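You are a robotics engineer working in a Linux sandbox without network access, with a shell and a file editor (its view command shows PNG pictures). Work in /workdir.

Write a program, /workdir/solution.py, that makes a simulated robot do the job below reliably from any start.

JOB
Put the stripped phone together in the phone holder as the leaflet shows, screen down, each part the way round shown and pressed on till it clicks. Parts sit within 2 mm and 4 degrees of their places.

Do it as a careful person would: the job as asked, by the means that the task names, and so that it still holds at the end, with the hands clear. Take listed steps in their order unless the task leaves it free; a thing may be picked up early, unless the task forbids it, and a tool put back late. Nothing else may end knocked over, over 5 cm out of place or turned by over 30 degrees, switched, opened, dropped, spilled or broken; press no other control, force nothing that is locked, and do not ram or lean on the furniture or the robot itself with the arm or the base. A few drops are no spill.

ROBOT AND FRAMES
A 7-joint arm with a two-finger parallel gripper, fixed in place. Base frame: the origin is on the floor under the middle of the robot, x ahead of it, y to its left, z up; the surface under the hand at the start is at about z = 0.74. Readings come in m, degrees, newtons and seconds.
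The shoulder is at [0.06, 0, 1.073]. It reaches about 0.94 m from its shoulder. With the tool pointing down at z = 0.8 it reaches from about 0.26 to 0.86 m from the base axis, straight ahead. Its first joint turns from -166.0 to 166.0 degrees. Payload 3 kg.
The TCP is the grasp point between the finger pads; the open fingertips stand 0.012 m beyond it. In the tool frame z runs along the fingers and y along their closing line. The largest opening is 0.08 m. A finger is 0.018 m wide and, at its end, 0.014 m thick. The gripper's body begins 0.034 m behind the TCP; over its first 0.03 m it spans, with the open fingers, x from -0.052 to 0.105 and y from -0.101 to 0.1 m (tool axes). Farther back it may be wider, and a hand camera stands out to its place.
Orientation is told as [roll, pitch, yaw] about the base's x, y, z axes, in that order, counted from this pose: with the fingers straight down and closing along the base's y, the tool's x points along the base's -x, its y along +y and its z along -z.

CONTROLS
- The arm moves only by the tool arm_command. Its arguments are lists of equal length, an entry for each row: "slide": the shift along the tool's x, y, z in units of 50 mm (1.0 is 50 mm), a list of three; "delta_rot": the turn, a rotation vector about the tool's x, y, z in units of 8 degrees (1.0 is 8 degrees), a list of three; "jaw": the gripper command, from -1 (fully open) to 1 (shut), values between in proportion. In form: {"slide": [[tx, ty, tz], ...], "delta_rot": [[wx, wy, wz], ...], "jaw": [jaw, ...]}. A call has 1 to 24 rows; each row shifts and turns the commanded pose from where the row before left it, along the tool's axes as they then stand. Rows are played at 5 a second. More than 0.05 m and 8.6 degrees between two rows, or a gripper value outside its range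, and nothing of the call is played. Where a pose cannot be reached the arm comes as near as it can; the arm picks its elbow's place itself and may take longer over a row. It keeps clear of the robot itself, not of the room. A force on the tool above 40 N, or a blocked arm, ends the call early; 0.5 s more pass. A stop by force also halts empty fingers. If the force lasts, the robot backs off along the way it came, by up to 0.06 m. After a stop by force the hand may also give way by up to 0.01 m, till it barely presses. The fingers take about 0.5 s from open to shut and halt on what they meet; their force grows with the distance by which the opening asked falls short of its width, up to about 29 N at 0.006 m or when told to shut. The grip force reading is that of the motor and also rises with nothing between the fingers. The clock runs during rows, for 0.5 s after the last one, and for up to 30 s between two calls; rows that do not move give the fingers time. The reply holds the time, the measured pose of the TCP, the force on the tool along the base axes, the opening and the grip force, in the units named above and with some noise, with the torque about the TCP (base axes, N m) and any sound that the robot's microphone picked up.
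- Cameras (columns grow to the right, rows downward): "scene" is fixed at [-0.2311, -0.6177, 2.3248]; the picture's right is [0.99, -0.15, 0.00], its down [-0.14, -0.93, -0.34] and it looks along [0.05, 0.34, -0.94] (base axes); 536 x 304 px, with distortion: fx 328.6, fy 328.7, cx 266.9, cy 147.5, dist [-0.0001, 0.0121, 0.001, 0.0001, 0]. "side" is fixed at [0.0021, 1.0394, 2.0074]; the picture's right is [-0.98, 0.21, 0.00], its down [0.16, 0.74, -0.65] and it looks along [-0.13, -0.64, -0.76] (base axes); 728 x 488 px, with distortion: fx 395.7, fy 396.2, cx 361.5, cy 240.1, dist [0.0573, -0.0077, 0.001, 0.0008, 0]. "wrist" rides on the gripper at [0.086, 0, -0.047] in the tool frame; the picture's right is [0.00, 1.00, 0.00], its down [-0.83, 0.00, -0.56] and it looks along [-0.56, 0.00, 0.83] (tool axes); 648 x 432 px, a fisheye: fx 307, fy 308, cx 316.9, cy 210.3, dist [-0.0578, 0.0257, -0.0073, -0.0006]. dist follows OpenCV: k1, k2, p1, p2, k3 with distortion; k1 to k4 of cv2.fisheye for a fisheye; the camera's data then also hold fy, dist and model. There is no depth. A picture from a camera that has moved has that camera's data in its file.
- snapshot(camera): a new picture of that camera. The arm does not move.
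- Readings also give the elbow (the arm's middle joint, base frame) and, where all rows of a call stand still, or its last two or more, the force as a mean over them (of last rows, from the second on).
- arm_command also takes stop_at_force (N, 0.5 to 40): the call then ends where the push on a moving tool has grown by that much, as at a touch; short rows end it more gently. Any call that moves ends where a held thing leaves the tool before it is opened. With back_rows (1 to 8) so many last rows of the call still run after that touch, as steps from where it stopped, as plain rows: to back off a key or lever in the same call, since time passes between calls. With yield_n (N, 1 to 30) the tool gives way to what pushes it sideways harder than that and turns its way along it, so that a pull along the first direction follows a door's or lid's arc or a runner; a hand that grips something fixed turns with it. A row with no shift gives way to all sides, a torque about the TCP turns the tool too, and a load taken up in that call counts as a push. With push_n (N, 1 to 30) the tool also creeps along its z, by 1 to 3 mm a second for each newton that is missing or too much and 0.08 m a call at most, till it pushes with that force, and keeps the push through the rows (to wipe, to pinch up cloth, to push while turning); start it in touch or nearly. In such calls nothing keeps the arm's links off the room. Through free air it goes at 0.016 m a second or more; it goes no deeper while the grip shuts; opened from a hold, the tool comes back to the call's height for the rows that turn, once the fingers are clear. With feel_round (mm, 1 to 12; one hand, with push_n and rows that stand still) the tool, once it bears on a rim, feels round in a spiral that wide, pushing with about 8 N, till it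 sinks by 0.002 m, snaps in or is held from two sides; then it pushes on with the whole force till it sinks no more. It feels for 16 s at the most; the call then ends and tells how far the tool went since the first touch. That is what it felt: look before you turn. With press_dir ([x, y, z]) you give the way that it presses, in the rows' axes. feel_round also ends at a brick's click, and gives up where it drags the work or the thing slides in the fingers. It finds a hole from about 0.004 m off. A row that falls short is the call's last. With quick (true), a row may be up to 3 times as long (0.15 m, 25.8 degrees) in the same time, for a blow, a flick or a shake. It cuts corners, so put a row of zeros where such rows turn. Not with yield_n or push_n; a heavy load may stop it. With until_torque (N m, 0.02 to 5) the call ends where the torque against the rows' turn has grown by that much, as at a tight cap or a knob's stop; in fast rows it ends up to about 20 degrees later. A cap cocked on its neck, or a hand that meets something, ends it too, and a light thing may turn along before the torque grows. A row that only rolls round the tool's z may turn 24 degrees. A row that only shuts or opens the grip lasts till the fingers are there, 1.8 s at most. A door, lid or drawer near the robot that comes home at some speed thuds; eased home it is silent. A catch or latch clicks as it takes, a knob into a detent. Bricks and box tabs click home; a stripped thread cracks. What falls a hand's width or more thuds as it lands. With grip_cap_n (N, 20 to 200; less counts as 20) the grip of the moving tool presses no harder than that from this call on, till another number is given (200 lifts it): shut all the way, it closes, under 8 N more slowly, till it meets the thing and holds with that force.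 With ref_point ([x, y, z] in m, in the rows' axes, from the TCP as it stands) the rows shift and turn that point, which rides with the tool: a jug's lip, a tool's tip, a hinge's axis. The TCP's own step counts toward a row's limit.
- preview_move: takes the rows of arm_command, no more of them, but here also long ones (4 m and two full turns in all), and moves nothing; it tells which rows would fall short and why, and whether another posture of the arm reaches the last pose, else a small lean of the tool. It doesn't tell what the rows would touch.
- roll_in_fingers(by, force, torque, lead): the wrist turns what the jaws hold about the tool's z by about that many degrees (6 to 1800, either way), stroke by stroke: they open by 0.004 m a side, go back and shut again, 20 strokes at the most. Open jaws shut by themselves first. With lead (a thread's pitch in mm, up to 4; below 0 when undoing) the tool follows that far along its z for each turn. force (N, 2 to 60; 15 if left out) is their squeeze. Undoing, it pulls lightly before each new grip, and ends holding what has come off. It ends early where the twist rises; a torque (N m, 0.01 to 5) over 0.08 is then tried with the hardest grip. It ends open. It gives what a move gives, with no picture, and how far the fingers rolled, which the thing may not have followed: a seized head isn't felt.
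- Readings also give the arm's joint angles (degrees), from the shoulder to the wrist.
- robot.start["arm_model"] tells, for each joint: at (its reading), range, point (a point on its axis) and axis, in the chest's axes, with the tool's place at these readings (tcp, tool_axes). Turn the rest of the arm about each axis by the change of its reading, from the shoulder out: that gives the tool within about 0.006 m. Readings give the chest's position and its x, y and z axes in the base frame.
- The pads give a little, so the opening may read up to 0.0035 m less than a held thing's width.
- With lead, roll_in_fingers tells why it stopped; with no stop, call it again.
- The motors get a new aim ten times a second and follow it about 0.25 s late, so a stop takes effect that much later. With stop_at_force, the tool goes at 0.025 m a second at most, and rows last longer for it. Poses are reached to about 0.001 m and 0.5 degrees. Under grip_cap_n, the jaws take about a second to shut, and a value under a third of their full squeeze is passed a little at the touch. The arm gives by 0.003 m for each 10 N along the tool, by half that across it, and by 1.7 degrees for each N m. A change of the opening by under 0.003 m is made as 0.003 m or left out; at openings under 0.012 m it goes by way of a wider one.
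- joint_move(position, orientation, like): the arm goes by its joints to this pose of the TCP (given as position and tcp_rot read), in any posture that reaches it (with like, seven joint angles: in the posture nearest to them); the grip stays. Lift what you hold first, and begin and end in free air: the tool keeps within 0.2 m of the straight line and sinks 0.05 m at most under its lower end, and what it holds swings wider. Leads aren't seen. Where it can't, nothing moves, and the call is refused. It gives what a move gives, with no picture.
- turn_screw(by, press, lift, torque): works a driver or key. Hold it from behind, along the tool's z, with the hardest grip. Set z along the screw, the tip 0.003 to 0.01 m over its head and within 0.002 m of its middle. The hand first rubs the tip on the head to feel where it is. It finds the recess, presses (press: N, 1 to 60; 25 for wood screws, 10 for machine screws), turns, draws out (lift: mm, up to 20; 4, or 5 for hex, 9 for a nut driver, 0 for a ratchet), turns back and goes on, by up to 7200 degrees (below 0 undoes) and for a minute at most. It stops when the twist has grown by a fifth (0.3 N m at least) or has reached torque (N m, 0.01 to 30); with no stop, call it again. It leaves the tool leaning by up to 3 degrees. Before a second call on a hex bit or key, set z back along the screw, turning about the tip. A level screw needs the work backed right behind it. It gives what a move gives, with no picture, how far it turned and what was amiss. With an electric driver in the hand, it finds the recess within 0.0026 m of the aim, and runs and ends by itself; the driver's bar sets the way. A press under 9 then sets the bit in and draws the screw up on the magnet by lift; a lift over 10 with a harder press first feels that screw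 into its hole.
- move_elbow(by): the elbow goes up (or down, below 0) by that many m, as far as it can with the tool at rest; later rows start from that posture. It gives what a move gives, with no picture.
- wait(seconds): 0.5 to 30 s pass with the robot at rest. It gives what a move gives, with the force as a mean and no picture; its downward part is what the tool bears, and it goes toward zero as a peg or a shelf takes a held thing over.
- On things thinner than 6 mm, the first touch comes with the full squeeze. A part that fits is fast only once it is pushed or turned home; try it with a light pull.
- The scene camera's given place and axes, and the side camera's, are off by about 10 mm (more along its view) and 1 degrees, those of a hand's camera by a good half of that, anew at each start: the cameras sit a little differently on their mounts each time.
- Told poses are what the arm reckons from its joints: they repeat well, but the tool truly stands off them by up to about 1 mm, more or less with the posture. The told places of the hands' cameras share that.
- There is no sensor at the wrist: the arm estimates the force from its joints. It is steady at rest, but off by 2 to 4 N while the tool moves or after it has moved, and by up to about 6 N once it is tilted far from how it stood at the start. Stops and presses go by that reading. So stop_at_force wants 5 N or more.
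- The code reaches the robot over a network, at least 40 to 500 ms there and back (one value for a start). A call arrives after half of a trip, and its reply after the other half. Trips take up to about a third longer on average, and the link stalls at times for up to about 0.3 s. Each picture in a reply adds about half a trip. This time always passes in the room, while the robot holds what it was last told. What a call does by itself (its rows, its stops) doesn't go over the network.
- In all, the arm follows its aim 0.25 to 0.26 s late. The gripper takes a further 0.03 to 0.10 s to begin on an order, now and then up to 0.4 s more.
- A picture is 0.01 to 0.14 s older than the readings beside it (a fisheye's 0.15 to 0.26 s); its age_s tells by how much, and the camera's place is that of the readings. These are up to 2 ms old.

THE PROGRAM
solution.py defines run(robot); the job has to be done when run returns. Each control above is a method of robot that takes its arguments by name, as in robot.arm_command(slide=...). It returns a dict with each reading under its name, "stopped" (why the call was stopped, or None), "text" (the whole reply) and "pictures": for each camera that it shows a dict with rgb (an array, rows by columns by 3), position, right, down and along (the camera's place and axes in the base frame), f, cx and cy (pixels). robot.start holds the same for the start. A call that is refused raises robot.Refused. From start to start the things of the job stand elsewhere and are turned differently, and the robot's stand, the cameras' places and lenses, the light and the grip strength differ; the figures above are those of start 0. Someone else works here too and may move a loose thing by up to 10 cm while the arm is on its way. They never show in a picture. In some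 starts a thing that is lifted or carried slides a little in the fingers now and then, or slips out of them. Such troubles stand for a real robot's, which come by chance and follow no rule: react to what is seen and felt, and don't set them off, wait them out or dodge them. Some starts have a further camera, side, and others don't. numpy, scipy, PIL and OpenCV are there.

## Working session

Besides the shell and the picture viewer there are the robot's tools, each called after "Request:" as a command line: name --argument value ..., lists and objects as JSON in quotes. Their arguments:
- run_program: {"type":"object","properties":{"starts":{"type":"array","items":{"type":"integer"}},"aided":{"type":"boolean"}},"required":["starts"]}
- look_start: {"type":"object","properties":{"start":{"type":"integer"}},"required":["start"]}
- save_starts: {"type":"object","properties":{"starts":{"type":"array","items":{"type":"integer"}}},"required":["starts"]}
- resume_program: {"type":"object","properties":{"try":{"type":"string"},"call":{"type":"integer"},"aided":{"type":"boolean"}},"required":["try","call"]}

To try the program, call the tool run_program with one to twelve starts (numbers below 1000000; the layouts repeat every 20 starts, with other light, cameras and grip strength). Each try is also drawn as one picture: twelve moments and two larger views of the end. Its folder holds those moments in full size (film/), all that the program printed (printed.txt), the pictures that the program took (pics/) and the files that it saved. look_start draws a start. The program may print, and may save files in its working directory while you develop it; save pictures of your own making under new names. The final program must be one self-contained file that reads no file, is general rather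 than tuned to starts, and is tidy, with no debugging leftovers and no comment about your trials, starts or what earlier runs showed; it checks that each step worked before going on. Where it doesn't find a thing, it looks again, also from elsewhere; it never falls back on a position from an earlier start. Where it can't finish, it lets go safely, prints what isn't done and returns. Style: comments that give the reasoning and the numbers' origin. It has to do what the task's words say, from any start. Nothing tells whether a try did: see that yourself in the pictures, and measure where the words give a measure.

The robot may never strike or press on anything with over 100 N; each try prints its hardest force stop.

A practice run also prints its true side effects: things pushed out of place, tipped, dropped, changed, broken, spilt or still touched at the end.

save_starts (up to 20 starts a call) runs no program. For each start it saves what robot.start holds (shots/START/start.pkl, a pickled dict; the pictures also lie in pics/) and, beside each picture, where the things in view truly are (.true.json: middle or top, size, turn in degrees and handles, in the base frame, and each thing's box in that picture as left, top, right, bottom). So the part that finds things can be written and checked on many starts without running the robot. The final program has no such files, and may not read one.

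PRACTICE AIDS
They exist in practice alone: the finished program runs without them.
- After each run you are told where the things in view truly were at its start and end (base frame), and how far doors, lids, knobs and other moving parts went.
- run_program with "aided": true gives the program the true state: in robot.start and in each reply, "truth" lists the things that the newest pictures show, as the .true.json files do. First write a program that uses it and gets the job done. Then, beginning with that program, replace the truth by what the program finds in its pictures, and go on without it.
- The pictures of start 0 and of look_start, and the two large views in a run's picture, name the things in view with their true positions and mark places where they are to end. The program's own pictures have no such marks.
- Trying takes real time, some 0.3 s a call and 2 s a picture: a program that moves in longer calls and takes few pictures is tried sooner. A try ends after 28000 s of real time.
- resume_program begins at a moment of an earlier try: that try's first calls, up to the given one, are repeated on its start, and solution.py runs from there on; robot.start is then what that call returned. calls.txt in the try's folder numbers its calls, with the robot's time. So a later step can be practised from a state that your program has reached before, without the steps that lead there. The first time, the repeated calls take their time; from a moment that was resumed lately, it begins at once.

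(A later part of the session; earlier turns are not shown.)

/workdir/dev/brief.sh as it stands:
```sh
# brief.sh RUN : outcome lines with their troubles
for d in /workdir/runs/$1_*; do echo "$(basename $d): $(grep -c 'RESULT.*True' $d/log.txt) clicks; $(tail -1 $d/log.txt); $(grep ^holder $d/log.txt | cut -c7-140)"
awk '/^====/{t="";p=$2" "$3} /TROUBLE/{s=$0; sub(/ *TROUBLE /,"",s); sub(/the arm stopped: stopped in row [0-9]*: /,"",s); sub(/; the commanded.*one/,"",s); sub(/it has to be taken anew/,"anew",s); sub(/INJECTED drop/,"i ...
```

Request:
run_program --starts '[140,141,142,143,144,145,146,147,148,149]' --aided true

```text
start 140: the program ran to its end; ended at 965 s after 563 calls; force stops 0; side effects: none; picture: runs/033_start140/film.png
truly, at the start (base frame, m): phone frame middle [0.456, -0.368, 0.754], turned -65.0 degrees; coin motor middle [0.449, 0.208, 0.753], turned -88.0 degrees; grilled earpiece middle [0.451, 0.166, 0.753], turned -88.0 degrees; headphone module middle [0.452, 0.124, 0.753], turned -88.0 degrees; phone main board middle [0.532, 0.193, 0.753], turned -88.0 degrees; square camera middle [0.454, 0.082, 0.754], turned -88.0 degrees; narrow charging board middle [0.535, 0.108, 0.753], turned -88.0 degrees; inner cover middle [0.624, 0.191, 0.753], turned -88.0 degrees; long loudspeaker middle [0.627, 0.111, 0.754], turned -88.0 degrees; flat battery middle [0.539, -0.329, 0.754], turned -65.0 degrees; phone back shell middle [0.622, -0.29, 0.755], turned -65.0 degrees; small parts rest middle [0.543, 0.148, 0.748], turned -88.0 degrees; phone leaflet middle [0.849, -0.094, 0.873], turned -93.0 degrees; large parts rest middle [0.539, -0.329, 0.749], turned -65.0 degrees; small plug middle [0.553, 0.285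, 0.744], turned -90.0 degrees
truly, at the end (base frame, m): phone frame middle [0.578, -0.085, 0.76], turned -90.0 degrees; coin motor middle [0.561, -0.032, 0.763], turned -89.0 degrees; grilled earpiece middle [0.578, -0.032, 0.763], turned -89.0 degrees; headphone module middle [0.595, -0.031, 0.763], turned -88.0 degrees; phone main board middle [0.578, -0.055, 0.762], turned -90.0 degrees; square camera middle [0.451, 0.113, 0.748], turned 88.0 degrees; narrow charging board middle [0.578, -0.137, 0.763], turned -89.0 degrees; inner cover middle [0.624, 0.191, 0.753], turned -88.0 degrees; long loudspeaker middle [0.627, 0.111, 0.754], turned -88.0 degrees; flat battery middle [0.539, -0.329, 0.754], turned -65.0 degrees; phone back shell middle [0.622, -0.29, 0.755], turned -65.0 degrees; large parts rest middle [0.539, -0.329, 0.749], turned -65.0 degrees; phone leaflet middle [0.849, -0.094, 0.873], turned -93.0 degrees; small parts rest middle [0.543, 0.148, 0.748], turned -88.0 degrees; worn thumb stick middle [0.648, -0.495, 0.753], turned -90.0 degrees; small plug middle [0.553, 0.285, 0.744], turned -90.0 degrees

start 141: the program ran to its end; ended at 1836 s after 815 calls; force stops 0; side effects: none; picture: runs/033_start141/film.png
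truly, at the start (base frame, m): phone frame middle [0.553, 0.176, 0.754], turned -36.0 degrees; coin motor middle [0.198, 0.578, 0.753], turned -50.0 degrees; grilled earpiece middle [0.225, 0.546, 0.753], turned -50.0 degrees; headphone module middle [0.252, 0.513, 0.753], turned -50.0 degrees; phone main board middle [0.273, 0.617, 0.753], turned -50.0 degrees; square camera middle [0.279, 0.481, 0.754], turned -50.0 degrees; narrow charging board middle [0.327, 0.551, 0.753], turned -50.0 degrees; inner cover middle [0.347, 0.672, 0.753], turned -50.0 degrees; long loudspeaker middle [0.398, 0.61, 0.754], turned -50.0 degrees; flat battery middle [0.607, 0.25, 0.754], turned -36.0 degrees; phone back shell middle [0.661, 0.324, 0.755], turned -36.0 degrees; charging lead middle [0.084, 0.628, 0.742]; small plug middle [0.189, 0.663, 0.744], turned -45.0 degrees; large plug middle [0.119, 0.735, 0.744], turned -45.0 degrees; charging lead middle [-0.029, 0.741, 0.742]; small parts rest middle [0.309, 0.589, 0.748], turned -50.0 degrees
truly, at the end (base frame, m): phone frame middle [0.484, 0.405, 0.761], turned -46.0 degrees; coin motor middle [0.435, 0.431, 0.763], turned -47.0 degrees; grilled earpiece middle [0.447, 0.443, 0.763], turned -45.0 degrees; headphone module middle [0.459, 0.455, 0.763], turned -44.0 degrees; phone main board middle [0.393, 0.502, 0.742], turned 94.0 degrees; square camera middle [0.458, 0.432, 0.764], turned -47.0 degrees; narrow charging board middle [0.504, 0.384, 0.765], turned -50.0 degrees; inner cover middle [0.347, 0.672, 0.753], turned -50.0 degrees; long loudspeaker middle [0.398, 0.61, 0.754], turned -50.0 degrees; flat battery middle [0.607, 0.25, 0.754], turned -36.0 degrees; phone back shell middle [0.661, 0.324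, 0.755], turned -36.0 degrees; large parts rest middle [0.607, 0.25, 0.749], turned -36.0 degrees; phone leaflet middle [0.733, 0.58, 0.873], turned -58.0 degrees; small parts rest middle [0.309, 0.589, 0.748], turned -50.0 degrees; worn thumb stick middle [0.808, 0.179, 0.753], turned -45.0 degrees

start 142: the program ran to its end; ended at 1012 s after 567 calls; force stops 0; side effects: none; picture: runs/033_start142/film.png
truly, at the start (base frame, m): phone frame middle [0.503, 0.145, 0.754], turned -65.0 degrees; grilled earpiece middle [0.206, 0.457, 0.753], turned -35.0 degrees; headphone module middle [0.241, 0.434, 0.753], turned -35.0 degrees; phone main board middle [0.233, 0.538, 0.753], turned -35.0 degrees; square camera middle [0.275, 0.41, 0.754], turned -35.0 degrees; narrow charging board middle [0.303, 0.49, 0.753], turned -35.0 degrees; inner cover middle [0.289, 0.612, 0.753], turned -35.0 degrees; long loudspeaker middle [0.355, 0.566, 0.754], turned -35.0 degrees; flat battery middle [0.587, 0.183, 0.754], turned -65.0 degrees; phone back shell middle [0.67, 0.222, 0.755], turned -65.0 degrees; large parts rest middle [0.587, 0.183, 0.749], turned -65.0 degrees; worn thumb stick middle [0.773, 0.144, 0.753], turned -45.0 degrees
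truly, at the end (base frame, m): phone frame middle [0.434, 0.384, 0.76], turned -45.0 degrees; coin motor middle [0.384, 0.409, 0.763], turned -45.0 degrees; grilled earpiece middle [0.396, 0.421, 0.763], turned -44.0 degrees; headphone module middle [0.408, 0.434, 0.763], turned -46.0 degrees; phone main board middle [0.412, 0.405, 0.762], turned -45.0 degrees; square camera middle [0.408, 0.409, 0.765], turned -45.0 degrees; narrow charging board middle [0.471, 0.347, 0.763], turned -46.0 degrees; inner cover middle [0.289, 0.612, 0.753], turned -35.0 degrees; long loudspeaker middle [0.355, 0.566, 0.754], turned -35.0 degrees; flat battery middle [0.587, 0.183, 0.754], turned -65.0 degrees; phone back shell middle [0.67, 0.222, 0.755], turned -65.0 degrees; large parts rest middle [0.587, 0.183, 0.749], turned -65.0 degrees; phone leaflet middle [0.67, 0.53, 0.873], turned -36.0 degrees; small parts rest middle [0.275, 0.521, 0.748], turned -35.0 degrees; worn thumb stick middle [0.773, 0.144, 0.753], turned -45.0 degrees

start 143: the program ran to its end; ended at 1210 s after 672 calls; force stops 1, the hardest at 40 N; side effects: none; picture: runs/033_start143/film.png
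truly, at the start (base frame, m): phone frame middle [0.569, 0.145, 0.754], turned -44.0 degrees; coin motor middle [0.235, 0.478, 0.753], turned -35.0 degrees; grilled earpiece middle [0.269, 0.454, 0.753], turned -35.0 degrees; headphone module middle [0.304, 0.43, 0.753], turned -35.0 degrees; phone main board middle [0.297, 0.535, 0.753], turned -35.0 degrees; square camera middle [0.338, 0.406, 0.754], turned -35.0 degrees; narrow charging board middle [0.366, 0.486, 0.753], turned -35.0 degrees; inner cover middle [0.353, 0.608, 0.753], turned -35.0 degrees; long loudspeaker middle [0.419, 0.562, 0.754], turned -35.0 degrees; flat battery middle [0.634, 0.211, 0.754], turned -44.0 degrees; phone back shell middle [0.698, 0.277, 0.755], turned -44.0 degrees; small parts rest middle [0.339, 0.517, 0.748], turned -35.0 degrees; large parts rest middle [0.634, 0.211, 0.749], turned -44.0 degrees; phone leaflet middle [0.727, 0.522, 0.873], turned -44.0 degrees; small plug middle [0.224, 0.628, 0.744], turned -45.0 degrees
truly, at the end (base frame, m): phone frame middle [0.504, 0.384, 0.76], turned -45.0 degrees; coin motor middle [0.455, 0.41, 0.763], turned -47.0 degrees; grilled earpiece middle [0.467, 0.422, 0.763], turned -47.0 degrees; headphone module middle [0.478, 0.434, 0.763], turned -44.0 degrees; phone main board middle [0.483, 0.406, 0.762], turned -45.0 degrees; square camera middle [0.478, 0.41, 0.765], turned -46.0 degrees; narrow charging board middle [0.541, 0.347, 0.763], turned -45.0 degrees; inner cover middle [0.353, 0.608, 0.753], turned -35.0 degrees; long loudspeaker middle [0.419, 0.562, 0.754], turned -35.0 degrees; flat battery middle [0.634, 0.211, 0.754], turned -44.0 degrees; phone back shell middle [0.698, 0.277, 0.755], turned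 -44.0 degrees; large parts rest middle [0.634, 0.211, 0.749], turned -44.0 degrees; phone leaflet middle [0.727, 0.522, 0.873], turned -44.0 degrees; small parts rest middle [0.339, 0.517, 0.748], turned -35.0 degrees; worn thumb stick middle [0.844, 0.144, 0.753], turned -45.0 degrees

start 144: the program ran to its end; ended at 1000 s after 550 calls; force stops 0; side effects: none; picture: runs/033_start144/film.png
truly, at the start (base frame, m): phone frame middle [0.58, 0.124, 0.754], turned -54.0 degrees; coin motor middle [0.227, 0.443, 0.753], turned -33.0 degrees; grilled earpiece middle [0.262, 0.42, 0.753], turned -33.0 degrees; headphone module middle [0.297, 0.397, 0.753], turned -33.0 degrees; phone main board middle [0.287, 0.502, 0.753], turned -33.0 degrees; square camera middle [0.332, 0.375, 0.754], turned -33.0 degrees; narrow charging board middle [0.358, 0.456, 0.753], turned -33.0 degrees; inner cover middle [0.341, 0.577, 0.753], turned -33.0 degrees; long loudspeaker middle [0.408, 0.533, 0.754], turned -33.0 degrees; flat battery middle [0.654, 0.178, 0.754], turned -54.0 degrees; phone back shell middle [0.729, 0.232, 0.755], turned -54.0 degrees; small parts rest middle [0.33, 0.486, 0.748], turned -33.0 degrees; large parts rest middle [0.654, 0.178, 0.749], turned -54.0 degrees; small plug middle [0.224, 0.628, 0.744], turned -45.0 degrees
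truly, at the end (base frame, m): phone frame middle [0.504, 0.384, 0.76], turned -45.0 degrees; coin motor middle [0.454, 0.41, 0.763], turned -43.0 degrees; grilled earpiece middle [0.466, 0.422, 0.763], turned -44.0 degrees; headphone module middle [0.478, 0.434, 0.763], turned -44.0 degrees; phone main board middle [0.483, 0.405, 0.762], turned -45.0 degrees; square camera middle [0.478, 0.41, 0.765], turned -45.0 degrees; narrow charging board middle [0.541, 0.347, 0.763], turned -43.0 degrees; inner cover middle [0.34, 0.577, 0.753], turned -33.0 degrees; long loudspeaker middle [0.408, 0.533, 0.754], turned -33.0 degrees; flat battery middle [0.654, 0.178, 0.754], turned -54.0 degrees; phone back shell middle [0.729, 0.232, 0.755], turned -54.0 degrees; large parts rest middle [0.654, 0.178, 0.749], turned -54.0 degrees; small parts rest middle [0.329, 0.486, 0.748], turned -33.0 degrees; phone leaflet middle [0.695, 0.639, 0.873], turned -36.0 degrees; worn thumb stick middle [0.844, 0.144, 0.753], turned -45.0 degrees

start 145: the program ran to its end; ended at 946 s after 456 calls; force stops 0; side effects: none; picture: runs/033_start145/film.png
truly, at the start (base frame, m): phone frame middle [0.542, 0.262, 0.754], turned -68.0 degrees; coin motor middle [0.234, 0.641, 0.753], turned -57.0 degrees; grilled earpiece middle [0.257, 0.606, 0.753], turned -57.0 degrees; headphone module middle [0.28, 0.571, 0.753], turned -57.0 degrees; phone main board middle [0.313, 0.671, 0.753], turned -57.0 degrees; square camera middle [0.302, 0.535, 0.754], turned -57.0 degrees; narrow charging board middle [0.359, 0.599, 0.753], turned -57.0 degrees; inner cover middle [0.392, 0.717, 0.753], turned -57.0 degrees; long loudspeaker middle [0.436, 0.649, 0.754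], turned -57.0 degrees; flat battery middle [0.627, 0.297, 0.754], turned -68.0 degrees; phone back shell middle [0.712, 0.331, 0.755], turned -68.0 degrees; small parts rest middle [0.345, 0.638, 0.748], turned -57.0 degrees; small plug middle [0.189, 0.734, 0.744], turned -45.0 degrees
truly, at the end (base frame, m): phone frame middle [0.469, 0.49, 0.76], turned -45.0 degrees; coin motor middle [0.419, 0.516, 0.763], turned -49.0 degrees; grilled earpiece middle [0.431, 0.528, 0.763], turned -45.0 degrees; headphone module middle [0.443, 0.54, 0.763], turned -45.0 degrees; phone main board middle [0.448, 0.512, 0.762], turned -44.0 degrees; square camera middle [0.443, 0.516, 0.765], turned -45.0 degrees; narrow charging board middle [0.506, 0.453, 0.763], turned -47.0 degrees; inner cover middle [0.392, 0.717, 0.753], turned -57.0 degrees; long loudspeaker middle [0.436, 0.649, 0.754], turned -57.0 degrees; flat battery middle [0.627, 0.297, 0.754], turned -68.0 degrees; phone back shell middle [0.712, 0.331, 0.755], turned -68.0 degrees; large parts rest middle [0.627, 0.297, 0.749], turned -68.0 degrees; small parts rest middle [0.345, 0.638, 0.748], turned -57.0 degrees; phone leaflet middle [0.699, 0.706, 0.873], turned -55.0 degrees; worn thumb stick middle [0.808, 0.25, 0.753], turned -45.0 degrees; small plug middle [0.189, 0.734, 0.744], turned -45.0 degrees

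start 146: the program ran to its end; ended at 1630 s after 912 calls; force stops 0; side effects: none; picture: runs/033_start146/film.png
truly, at the start (base frame, m): phone frame middle [0.458, 0.148, 0.754], turned -45.0 degrees; coin motor middle [0.16, 0.5, 0.753], turned -52.0 degrees; grilled earpiece middle [0.186, 0.467, 0.753], turned -52.0 degrees; headphone module middle [0.212, 0.434, 0.753], turned -52.0 degrees; phone main board middle [0.235, 0.537, 0.753], turned -52.0 degrees; square camera middle [0.238, 0.401, 0.754], turned -52.0 degrees; narrow charging board middle [0.288, 0.47, 0.753], turned -52.0 degrees; inner cover middle [0.31, 0.59, 0.753], turned -52.0 degrees; long loudspeaker middle [0.36, 0.527, 0.754], turned -52.0 degrees; flat battery middle [0.523, 0.213, 0.754], turned -45.0 degrees; phone back shell middle [0.587, 0.279, 0.755], turned -45.0 degrees; small parts rest middle [0.271, 0.507, 0.748], turned -52.0 degrees; small plug middle [0.154, 0.628, 0.744], turned -45.0 degrees; charging lead middle [0.048, 0.593, 0.742]; large parts rest middle [0.523, 0.213, 0.749], turned -45.0 degrees
truly, at the end (base frame, m): phone frame middle [0.452, 0.373, 0.763], turned -53.0 degrees; coin motor middle [0.406, 0.405, 0.764], turned -59.0 degrees; grilled earpiece middle [0.42, 0.415, 0.765], turned -53.0 degrees; headphone module middle [0.212, 0.434, 0.753], turned -52.0 degrees; phone main board middle [0.434, 0.397, 0.765], turned -53.0 degrees; square camera middle [0.43, 0.402, 0.767], turned -53.0 degrees; narrow charging board middle [0.47, 0.345, 0.766], turned -51.0 degrees; inner cover middle [0.311, 0.59, 0.753], turned -52.0 degrees; long loudspeaker middle [0.36, 0.527, 0.754], turned -52.0 degrees; flat battery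 middle [0.523, 0.213, 0.754], turned -45.0 degrees; phone back shell middle [0.587, 0.279, 0.755], turned -45.0 degrees; large parts rest middle [0.523, 0.213, 0.749], turned -45.0 degrees; small parts rest middle [0.271, 0.507, 0.748], turned -52.0 degrees; phone leaflet middle [0.576, 0.649, 0.873], turned -37.0 degrees; worn thumb stick middle [0.773, 0.144, 0.753], turned -45.0 degrees

start 147: the program ran to its end; ended at 1306 s after 751 calls; force stops 0; side effects: none; picture: runs/033_start147/film.png
truly, at the start (base frame, m): phone frame middle [0.572, 0.126, 0.754], turned -47.0 degrees; coin motor middle [0.197, 0.508, 0.753], turned -51.0 degrees; grilled earpiece middle [0.224, 0.476, 0.753], turned -51.0 degrees; headphone module middle [0.25, 0.443, 0.753], turned -51.0 degrees; phone main board middle [0.272, 0.546, 0.753], turned -51.0 degrees; square camera middle [0.277, 0.411, 0.754], turned -51.0 degrees; narrow charging board middle [0.326, 0.481, 0.753], turned -51.0 degrees; inner cover middle [0.346, 0.601, 0.753], turned -51.0 degrees; long loudspeaker middle [0.397, 0.539, 0.754], turned -51.0 degrees; flat battery middle [0.639, 0.189, 0.754], turned -47.0 degrees; phone back shell middle [0.706, 0.252, 0.755], turned -47.0 degrees; small parts rest middle [0.308, 0.518, 0.748], turned -51.0 degrees; small plug middle [0.189, 0.592, 0.744], turned -45.0 degrees; charging lead middle [0.084, 0.558, 0.742]; large plug middle [0.119, 0.664, 0.744], turned -45.0 degrees; blue phone middle [0.259, 0.726, 0.769], turned -45.0 degrees
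truly, at the end (base frame, m): phone frame middle [0.469, 0.349, 0.76], turned -45.0 degrees; coin motor middle [0.419, 0.375, 0.763], turned -43.0 degrees; grilled earpiece middle [0.431, 0.387, 0.763], turned -44.0 degrees; headphone module middle [0.443, 0.399, 0.763], turned -45.0 degrees; phone main board middle [0.447, 0.37, 0.762], turned -44.0 degrees; square camera middle [0.443, 0.375, 0.765], turned -45.0 degrees; narrow charging board middle [0.506, 0.312, 0.763], turned -45.0 degrees; inner cover middle [0.346, 0.601, 0.753], turned -51.0 degrees; long loudspeaker middle [0.397, 0.539, 0.754], turned -51.0 degrees; flat battery middle [0.639, 0.189, 0.754], turned -47.0 degrees; phone back shell middle [0.706, 0.252, 0.755], turned -47.0 degrees; large parts rest middle [0.639, 0.189, 0.749], turned -47.0 degrees; phone leaflet middle [0.696, 0.571, 0.873], turned -36.0 degrees; small parts rest middle [0.308, 0.518, 0.748], turned -51.0 degrees; worn thumb stick middle [0.808, 0.109, 0.753], turned -45.0 degrees; small plug middle [0.189, 0.592, 0.744], turned -45.0 degrees

start 148: the program ran to its end; ended at 1521 s after 707 calls; force stops 0; side effects: none; picture: runs/033_start148/film.png
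truly, at the start (base frame, m): phone frame middle [0.542, 0.022, 0.754], turned -56.0 degrees; coin motor middle [0.204, 0.425, 0.753], turned -42.0 degrees; grilled earpiece middle [0.235, 0.397, 0.753], turned -42.0 degrees; headphone module middle [0.266, 0.369, 0.753], turned -42.0 degrees; phone main board middle [0.272, 0.474, 0.753], turned -42.0 degrees; square camera middle [0.297, 0.341, 0.754], turned -42.0 degrees; narrow charging board middle [0.335, 0.417, 0.753], turned -42.0 degrees; inner cover middle [0.338, 0.539, 0.753], turned -42.0 degrees; long loudspeaker middle [0.397, 0.485, 0.754], turned -42.0 degrees; flat battery middle [0.618, 0.073, 0.754], turned -56.0 degrees; phone back shell middle [0.695, 0.125, 0.755], turned -56.0 degrees; large parts rest middle [0.618, 0.073, 0.749], turned -56.0 degrees
truly, at the end (base frame, m): phone frame middle [0.469, 0.278, 0.76], turned -45.0 degrees; coin motor middle [0.419, 0.304, 0.763], turned -42.0 degrees; grilled earpiece middle [0.431, 0.316, 0.763], turned -47.0 degrees; headphone module middle [0.443, 0.328, 0.763], turned -43.0 degrees; phone main board middle [0.448, 0.299, 0.762], turned -45.0 degrees; square camera middle [0.443, 0.304, 0.765], turned -45.0 degrees; narrow charging board middle [0.506, 0.241, 0.763], turned -45.0 degrees; inner cover middle [0.338, 0.539, 0.753], turned -42.0 degrees; long loudspeaker middle [0.397, 0.485, 0.754], turned -42.0 degrees; flat battery middle [0.618, 0.073, 0.754], turned -56.0 degrees; phone back shell middle [0.695, 0.125, 0.755], turned -56.0 degrees; large parts rest middle [0.618, 0.073, 0.749], turned -56.0 degrees; phone leaflet middle [0.671, 0.455, 0.873], turned -49.0 degrees; small parts rest middle [0.312, 0.451, 0.748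], turned -42.0 degrees; worn thumb stick middle [0.808, 0.038, 0.753], turned -45.0 degrees; small plug middle [0.189, 0.522, 0.744], turned -45.0 degrees

start 149: the program ran to its end; ended at 1639 s after 657 calls; force stops 0; side effects: none; picture: runs/033_start149/film.png
truly, at the start (base frame, m): phone frame middle [0.624, 0.264, 0.754], turned -53.0 degrees; coin motor middle [0.281, 0.588, 0.753], turned -61.0 degrees; grilled earpiece middle [0.301, 0.552, 0.753], turned -61.0 degrees; headphone module middle [0.321, 0.515, 0.753], turned -61.0 degrees; phone main board middle [0.361, 0.612, 0.753], turned -61.0 degrees; square camera middle [0.341, 0.478, 0.754], turned -61.0 degrees; narrow charging board middle [0.402, 0.538, 0.753], turned -61.0 degrees; inner cover middle [0.444, 0.652, 0.753], turned -61.0 degrees; long loudspeaker middle [0.483, 0.582, 0.754], turned -61.0 degrees; flat battery middle [0.698, 0.319, 0.754], turned -53.0 degrees; phone back shell middle [0.771, 0.374, 0.755], turned -53.0 degrees; small parts rest middle [0.392, 0.578, 0.748], turned -61.0 degrees; large parts rest middle [0.698, 0.319, 0.749], turned -53.0 degrees
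truly, at the end (base frame, m): phone frame middle [0.575, 0.455, 0.76], turned -45.0 degrees; coin motor middle [0.525, 0.481, 0.763], turned -46.0 degrees; grilled earpiece middle [0.537, 0.493, 0.763], turned -45.0 degrees; headphone module middle [0.549, 0.505, 0.763], turned -45.0 degrees; phone main board middle [0.554, 0.477, 0.762], turned -45.0 degrees; square camera middle [0.549, 0.481, 0.765], turned -46.0 degrees; narrow charging board middle [0.554, 0.413, 0.752], turned 94.0 degrees; inner cover middle [0.444, 0.652, 0.753], turned -61.0 degrees; long loudspeaker middle [0.483, 0.582, 0.754], turned -61.0 degrees; flat battery middle [0.698, 0.319, 0.754], turned -53.0 degrees; phone back shell middle [0.771, 0.374, 0.755], turned -53.0 degrees; large parts rest middle [0.698, 0.319, 0.749], turned -53.0 degrees; small parts rest middle [0.392, 0.578, 0.748], turned -61.0 degrees; phone leaflet middle [0.756, 0.715, 0.873], turned -36.0 degrees; worn thumb stick middle [0.914, 0.215, 0.753], turned -45.0 degrees
```

```bash
cd /workdir && bash dev/brief.sh 033 0 | cut -c1-420
```

```text
033_start140: 5 clicks; calls 563 time 1163;  [578.0 -85.3 740.4 | -90.1 0.0 0.0] felt - seen 0.0 11.8:-0 9.6:-1 8.5:-1 7.7:-1 7.0:0 7.0:4 7.0:6 7.0:9 
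  main board       2    calls 223-352 ok  | inj 236 | inj 256 | anew 280
  camera           None calls 352-437 FAILED not found in the first overviews ([451, 113, 748], 88.0, 146) | the held thing left the tool 371
  charging board   3    calls 439-562 ok  | inj 456 | inj 481 | inj 516
033_start141: 3 clicks; calls 815 time 1760;  [468.2 419.6 740.2 | -45.0 0.0 0.0] felt - seen 0.1 11.0:-0 10.2:0 8.2:1 7.2:0 7.1:3 7.1:5 7.1:10 
  main board       2    calls 213-341 FAILED not found in the first overviews ([392, 502, 742], 94.0, 180) | inj 226 | inj 243
  camera           None calls 343-400 ok-unclicked ([443, 445, 763], -46.0, 0)
  charging board   3    calls 400-812 FAILED the charging board could not be put in ([505, 384, 765], -49.0, 2) | inj 416 | inj 444 | the held thing left the tool 468 | inj 496 | it has not gone home 541 | it has not gone home 583 | it is not between the fingers 606 | it has not gone home 652 | it has not gone home 696 | it has not gone home 740 | it is not between the fingers 761 | it has not gone home 812
033_start142: 6 clicks; calls 567 time 1109;  [432.4 383.9 740.1 | -45.0 0.0 0.0] felt - seen 0.5 11.1:0 8.9:1 7.8:1 7.5:3 7.5:6 7.5:9 
  main board       2    calls 254-351 ok  | inj 271 | inj 299
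  charging board   3    calls 396-566 ok  | inj 409 | inj 436 | it is not between the fingers 462 | inj 485 | the held thing left the tool 517
033_start143: 6 clicks; calls 672 time 1296;  [504.1 384.5 741.0 | -45.0 0.0 0.0] felt - seen 0.2 11.3:1 9.2:1 8.3:1 7.4:2 7.2:4 7.2:6 7.2:9 
  main board       2    calls 233-377 ok  | inj 248 | anew 282 | inj 324
  charging board   3    calls 417-671 ok  | inj 432 | anew 468 | inj 513 | anew 539 | the force on the tool passed its limit at 40 N (the readings | it is not between the fingers 585 | inj 619
033_start144: 6 clicks; calls 550 time 1116;  [505.0 384.0 741.1 | -45.1 0.0 0.0] felt - seen -0.2 11.2:1 8.9:0 8.2:0 7.2:0 6.8:1 6.8:4 6.8:7 6.8:9 
  main board       2    calls 239-448 ok  | inj 259 | anew 293 | inj 338 | the fingers do not get down beside it 356 | anew 381
  charging board   3    calls 494-549 ok  | inj 508 | inj 531
033_start145: 6 clicks; calls 456 time 970;  [468.5 490.0 740.3 | -45.0 0.0 0.0] felt - seen 0.1 11.0:1 9.8:0 9.0:1 7.8:1 7.2:4 7.1:6 7.1:8 
  main board       2    calls 230-380 ok  | inj 243 | inj 272 | the held thing left the tool 291 | anew 312
  charging board   3    calls 422-455 ok  | inj 437
033_start146: 4 clicks; calls 912 time 1569;  [433.2 384.3 740.4 | -45.0 0.0 0.0] felt - seen 0.3 10.5:0 9.5:-1 8.3:-1 7.3:-1 7.3:3 7.3:5 7.3:8 
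  headphone module None calls 88-139 FAILED not found in the first overviews ([212, 434, 753], -52.0, 0)
  main board       2    calls 242-380 ok  | inj 260 | anew 286 | inj 333
  charging board   3    calls 426-909 FAILED the charging board could not be put in ([471, 347, 766], -51.0, 1) | inj 439 | inj 460 | inj 482 | it has not gone home 527 | it has not gone home 571 | anew 617 | it has not gone home 691 | the held thing left the tool 714 | it has not gone home 768 | it has not gone home 812 | it has not gone home 856 | it has not gone home 909
033_start147: 6 clicks; calls 751 time 1346;  [468.5 348.9 740.7 | -45.0 0.0 0.0] felt - seen 0.5 10.3:1 9.6:1 8.1:1 7.6:1 7.5:5 7.5:8 
  main board       2    calls 226-387 ok  | inj 243 | the held thing left the tool 265 | inj 292 | anew 316
  charging board   3    calls 429-750 ok  | inj 444 | inj 470 | inj 497 | it is not between the fingers 521 | the fingers do not get down beside it 540 | it is not between the fingers 567 | the held thing left the tool 597 | anew 621 | it has slid in the fingers 684
033_start148: 6 clicks; calls 707 time 1331;  [468.8 278.2 740.7 | -45.1 0.0 0.0] felt - seen 0.1 10.9:0 9.9:0 9.1:0 7.4:-0 7.1:2 7.1:5 7.1:8 
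  main board       2    calls 226-412 ok  | inj 243 | anew 268 | inj 318 | the held thing left the tool 342
  charging board   3    calls 512-706 ok  | inj 527 | inj 553 | inj 580 | it is not between the fingers 600 | it is not in its seat 663
033_start149: 5 clicks; calls 657 time 1700;  [575.5 454.5 740.1 | -45.1 0.0 0.0] felt - seen 0.4 11.0:-0 8.6:-0 7.6:-0 7.5:2 7.5:5 7.4:7 7.4:9 
  main board       2    calls 219-356 ok  | inj 232 | anew 260 | inj 306
  charging board   3    calls 399-654 FAILED not found in the first overviews ([554, 413, 752], 94.0, 142) | inj 412 | inj 507 | inj 533
```

```bash
cd /workdir && awk '/^==== headphone/{f=1} /^==== earp/{f=0} f' runs/033_start146/log.txt | cut -c1-200 | head -50; echo -----;  awk '/^==== camera/{f=1} /^==== charg/{f=0} f' runs/033_start140/log.txt | cut -c1-200 | head -16
```

```text
==== headphone module 88
  overview -235 -15 0.79(-151 -124) 0.75(-232 -114) 0.74(-151 -125) 0.73(-192 -118) 0.51(-191 -120) 0.48(-191 -121) 0.45(-191 -119) 0.40(-192 -119)
  inspect [-150.6 -123.9 10.8 | 85.7 0.0 0.0] [-146.0 -126.5 26.9 | 172.3 0.1 -0.1] 0.43
  inspect [-151.3 -126.2 10.8 | 172.3 0.0 0.0] [-150.6 -123.3 22.3 | 173.4 1.9 10.7] 0.47
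  recognised ('[-152.4 -128.7 9.5 | 162.0 -26.1 22.8]', '0.33') 1.04
  inspect [-232.5 -114.5 10.8 | -111.4 0.0 0.0] [-233.3 -117.0 14.0 | -96.4 0.1 0.0] 0.45
  recognised ('[-234.3 -116.7 10.6 | -96.6 0.1 0.0]', '0.42') 1.05
  inspect [-192.3 -118.5 10.8 | -128.6 0.0 0.0] [-192.3 -121.0 7.7 | -6.7 -0.0 0.1] 0.95
  inspect [-191.6 -121.6 10.8 | -6.7 0.0 0.0] [-191.7 -120.7 8.4 | -6.7 0.0 0.0] 0.91
  recognised ('[-191.8 -121.4 10.5 | -6.7 -0.0 -0.0]', '0.58') 1.45
  doubted
  overview 0 -15 0.75(10 -0) 0.75(10 -0) 0.67(-164 -54) 0.67(-164 -55) 0.59(-58 19) 0.56(-59 18) 0.54(-59 19) 0.51(-55 19) 0.75(-51 16) 0.69(-51 18) 0.69(-49 17) 0.62(-49 16)
  inspect [10.0 -0.1 10.8 | 0.0 0.0 0.0] [10.0 -0.1 10.8 | 0.0 0.0 0.0] 0.00
  inspect [-51.3 15.9 20.5 | 81.8 0.0 0.0] [-51.3 15.9 20.5 | 81.8 0.0 0.0] 0.00
  inspect [-163.7 -53.6 10.8 | 90.0 0.0 0.0] [-165.1 -55.8 16.2 | -105.2 22.2 -22.6] 0.34
  inspect [-58.1 18.5 10.8 | -8.2 0.0 0.0] [-58.1 18.5 10.8 | -8.2 0.0 0.0] 0.00
  overview 235 -15 0.60(148 -124) 0.59(71 10) 0.59(150 -126) 0.58(70 10) 0.45(324 57) 0.45(324 36) 0.44(324 26) 0.44(159 -35)
  inspect [147.7 -123.9 10.8 | 94.3 0.0 0.0] [150.9 -125.3 6.8 | 87.9 -0.0 0.0] 0.21
  inspect [70.5 10.4 10.8 | 102.9 0.0 0.0] [78.0 12.2 16.2 | -0.4 0.0 0.0] 0.26
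  inspect [323.9 56.8 10.8 | -94.3 0.0 0.0] [323.9 56.8 10.8 | -94.3 0.0 0.0] 0.00
  inspect [323.6 36.1 10.8 | 85.7 0.0 0.0] [327.0 26.0 6.5 | -89.4 0.0 -0.0] 0.12
  inspect [323.6 26.2 10.8 | -85.7 0.0 0.0] [323.6 26.2 10.8 | -85.7 0.0 0.0] 0.00
  inspect [159.3 -35.1 10.8 | -162.9 0.0 0.0] [157.1 -33.3 1.5 | -178.6 -0.0 -0.0] 0.35
OUTCOME headphone module None calls 88-139 FAILED not found in the first overviews ([212, 434, 753], -52.0, 0)
-----
==== camera 352
      truth phone main board [578, -55, 762] (-90.0, 0)
  inspect [-167.4 -125.0 10.8 | 2.1 0.0 0.0] [-167.1 -124.2 8.6 | 2.2 -0.0 0.1] 0.81
  recognised ('[-166.5 -124.4 10.6 | 2.2 -0.0 0.2]', '0.72') 1.67
  grip 180 [-0.0 -0.0 0.3 | 180.0 0.0 0.0] opening 19.1 True spare 390
  descent 4.8:0 2.8:-1 0.7:-0 -0.4:-0  [ 0.01 -0.    0.36]
  gripped 9.7 of 11.1, 19 N, load 0
      truth square camera [454, 81, 754] (-88.0, 0)
  in hand [-0.08 -0.22  0.36] [-0.08 -1.6  -0.  ] 0.74
      #371 arm_command: stopped in row 2: the held thing left the tool; the commanded pose is now the measured one
  TROUBLE the arm stopped: stopped in row 2: the held thing left the tool; the commanded pose is now the measured one 371
      truth square camera [451, 113, 748] (88.0, 146)
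  inspect [-166.9 -125.0 10.8 | 2.1 0.0 0.0] [-189.7 -126.4 -4.2 | -2.2 0.0 0.0] 0.23
      truth coin motor [561, -32, 763] (-90.0, 0)
      truth grilled earpiece [578, -32, 763] (-90.0, 0)
  overview -167 -125 0.69(-192 -55) 0.58(-190 -31) 0.58(-281 -132) 0.58(-192 -63) 0.54(-192 -55) 0.54(-281 -133) 0.52(-242 -132) 0.50(-283 -134)
```

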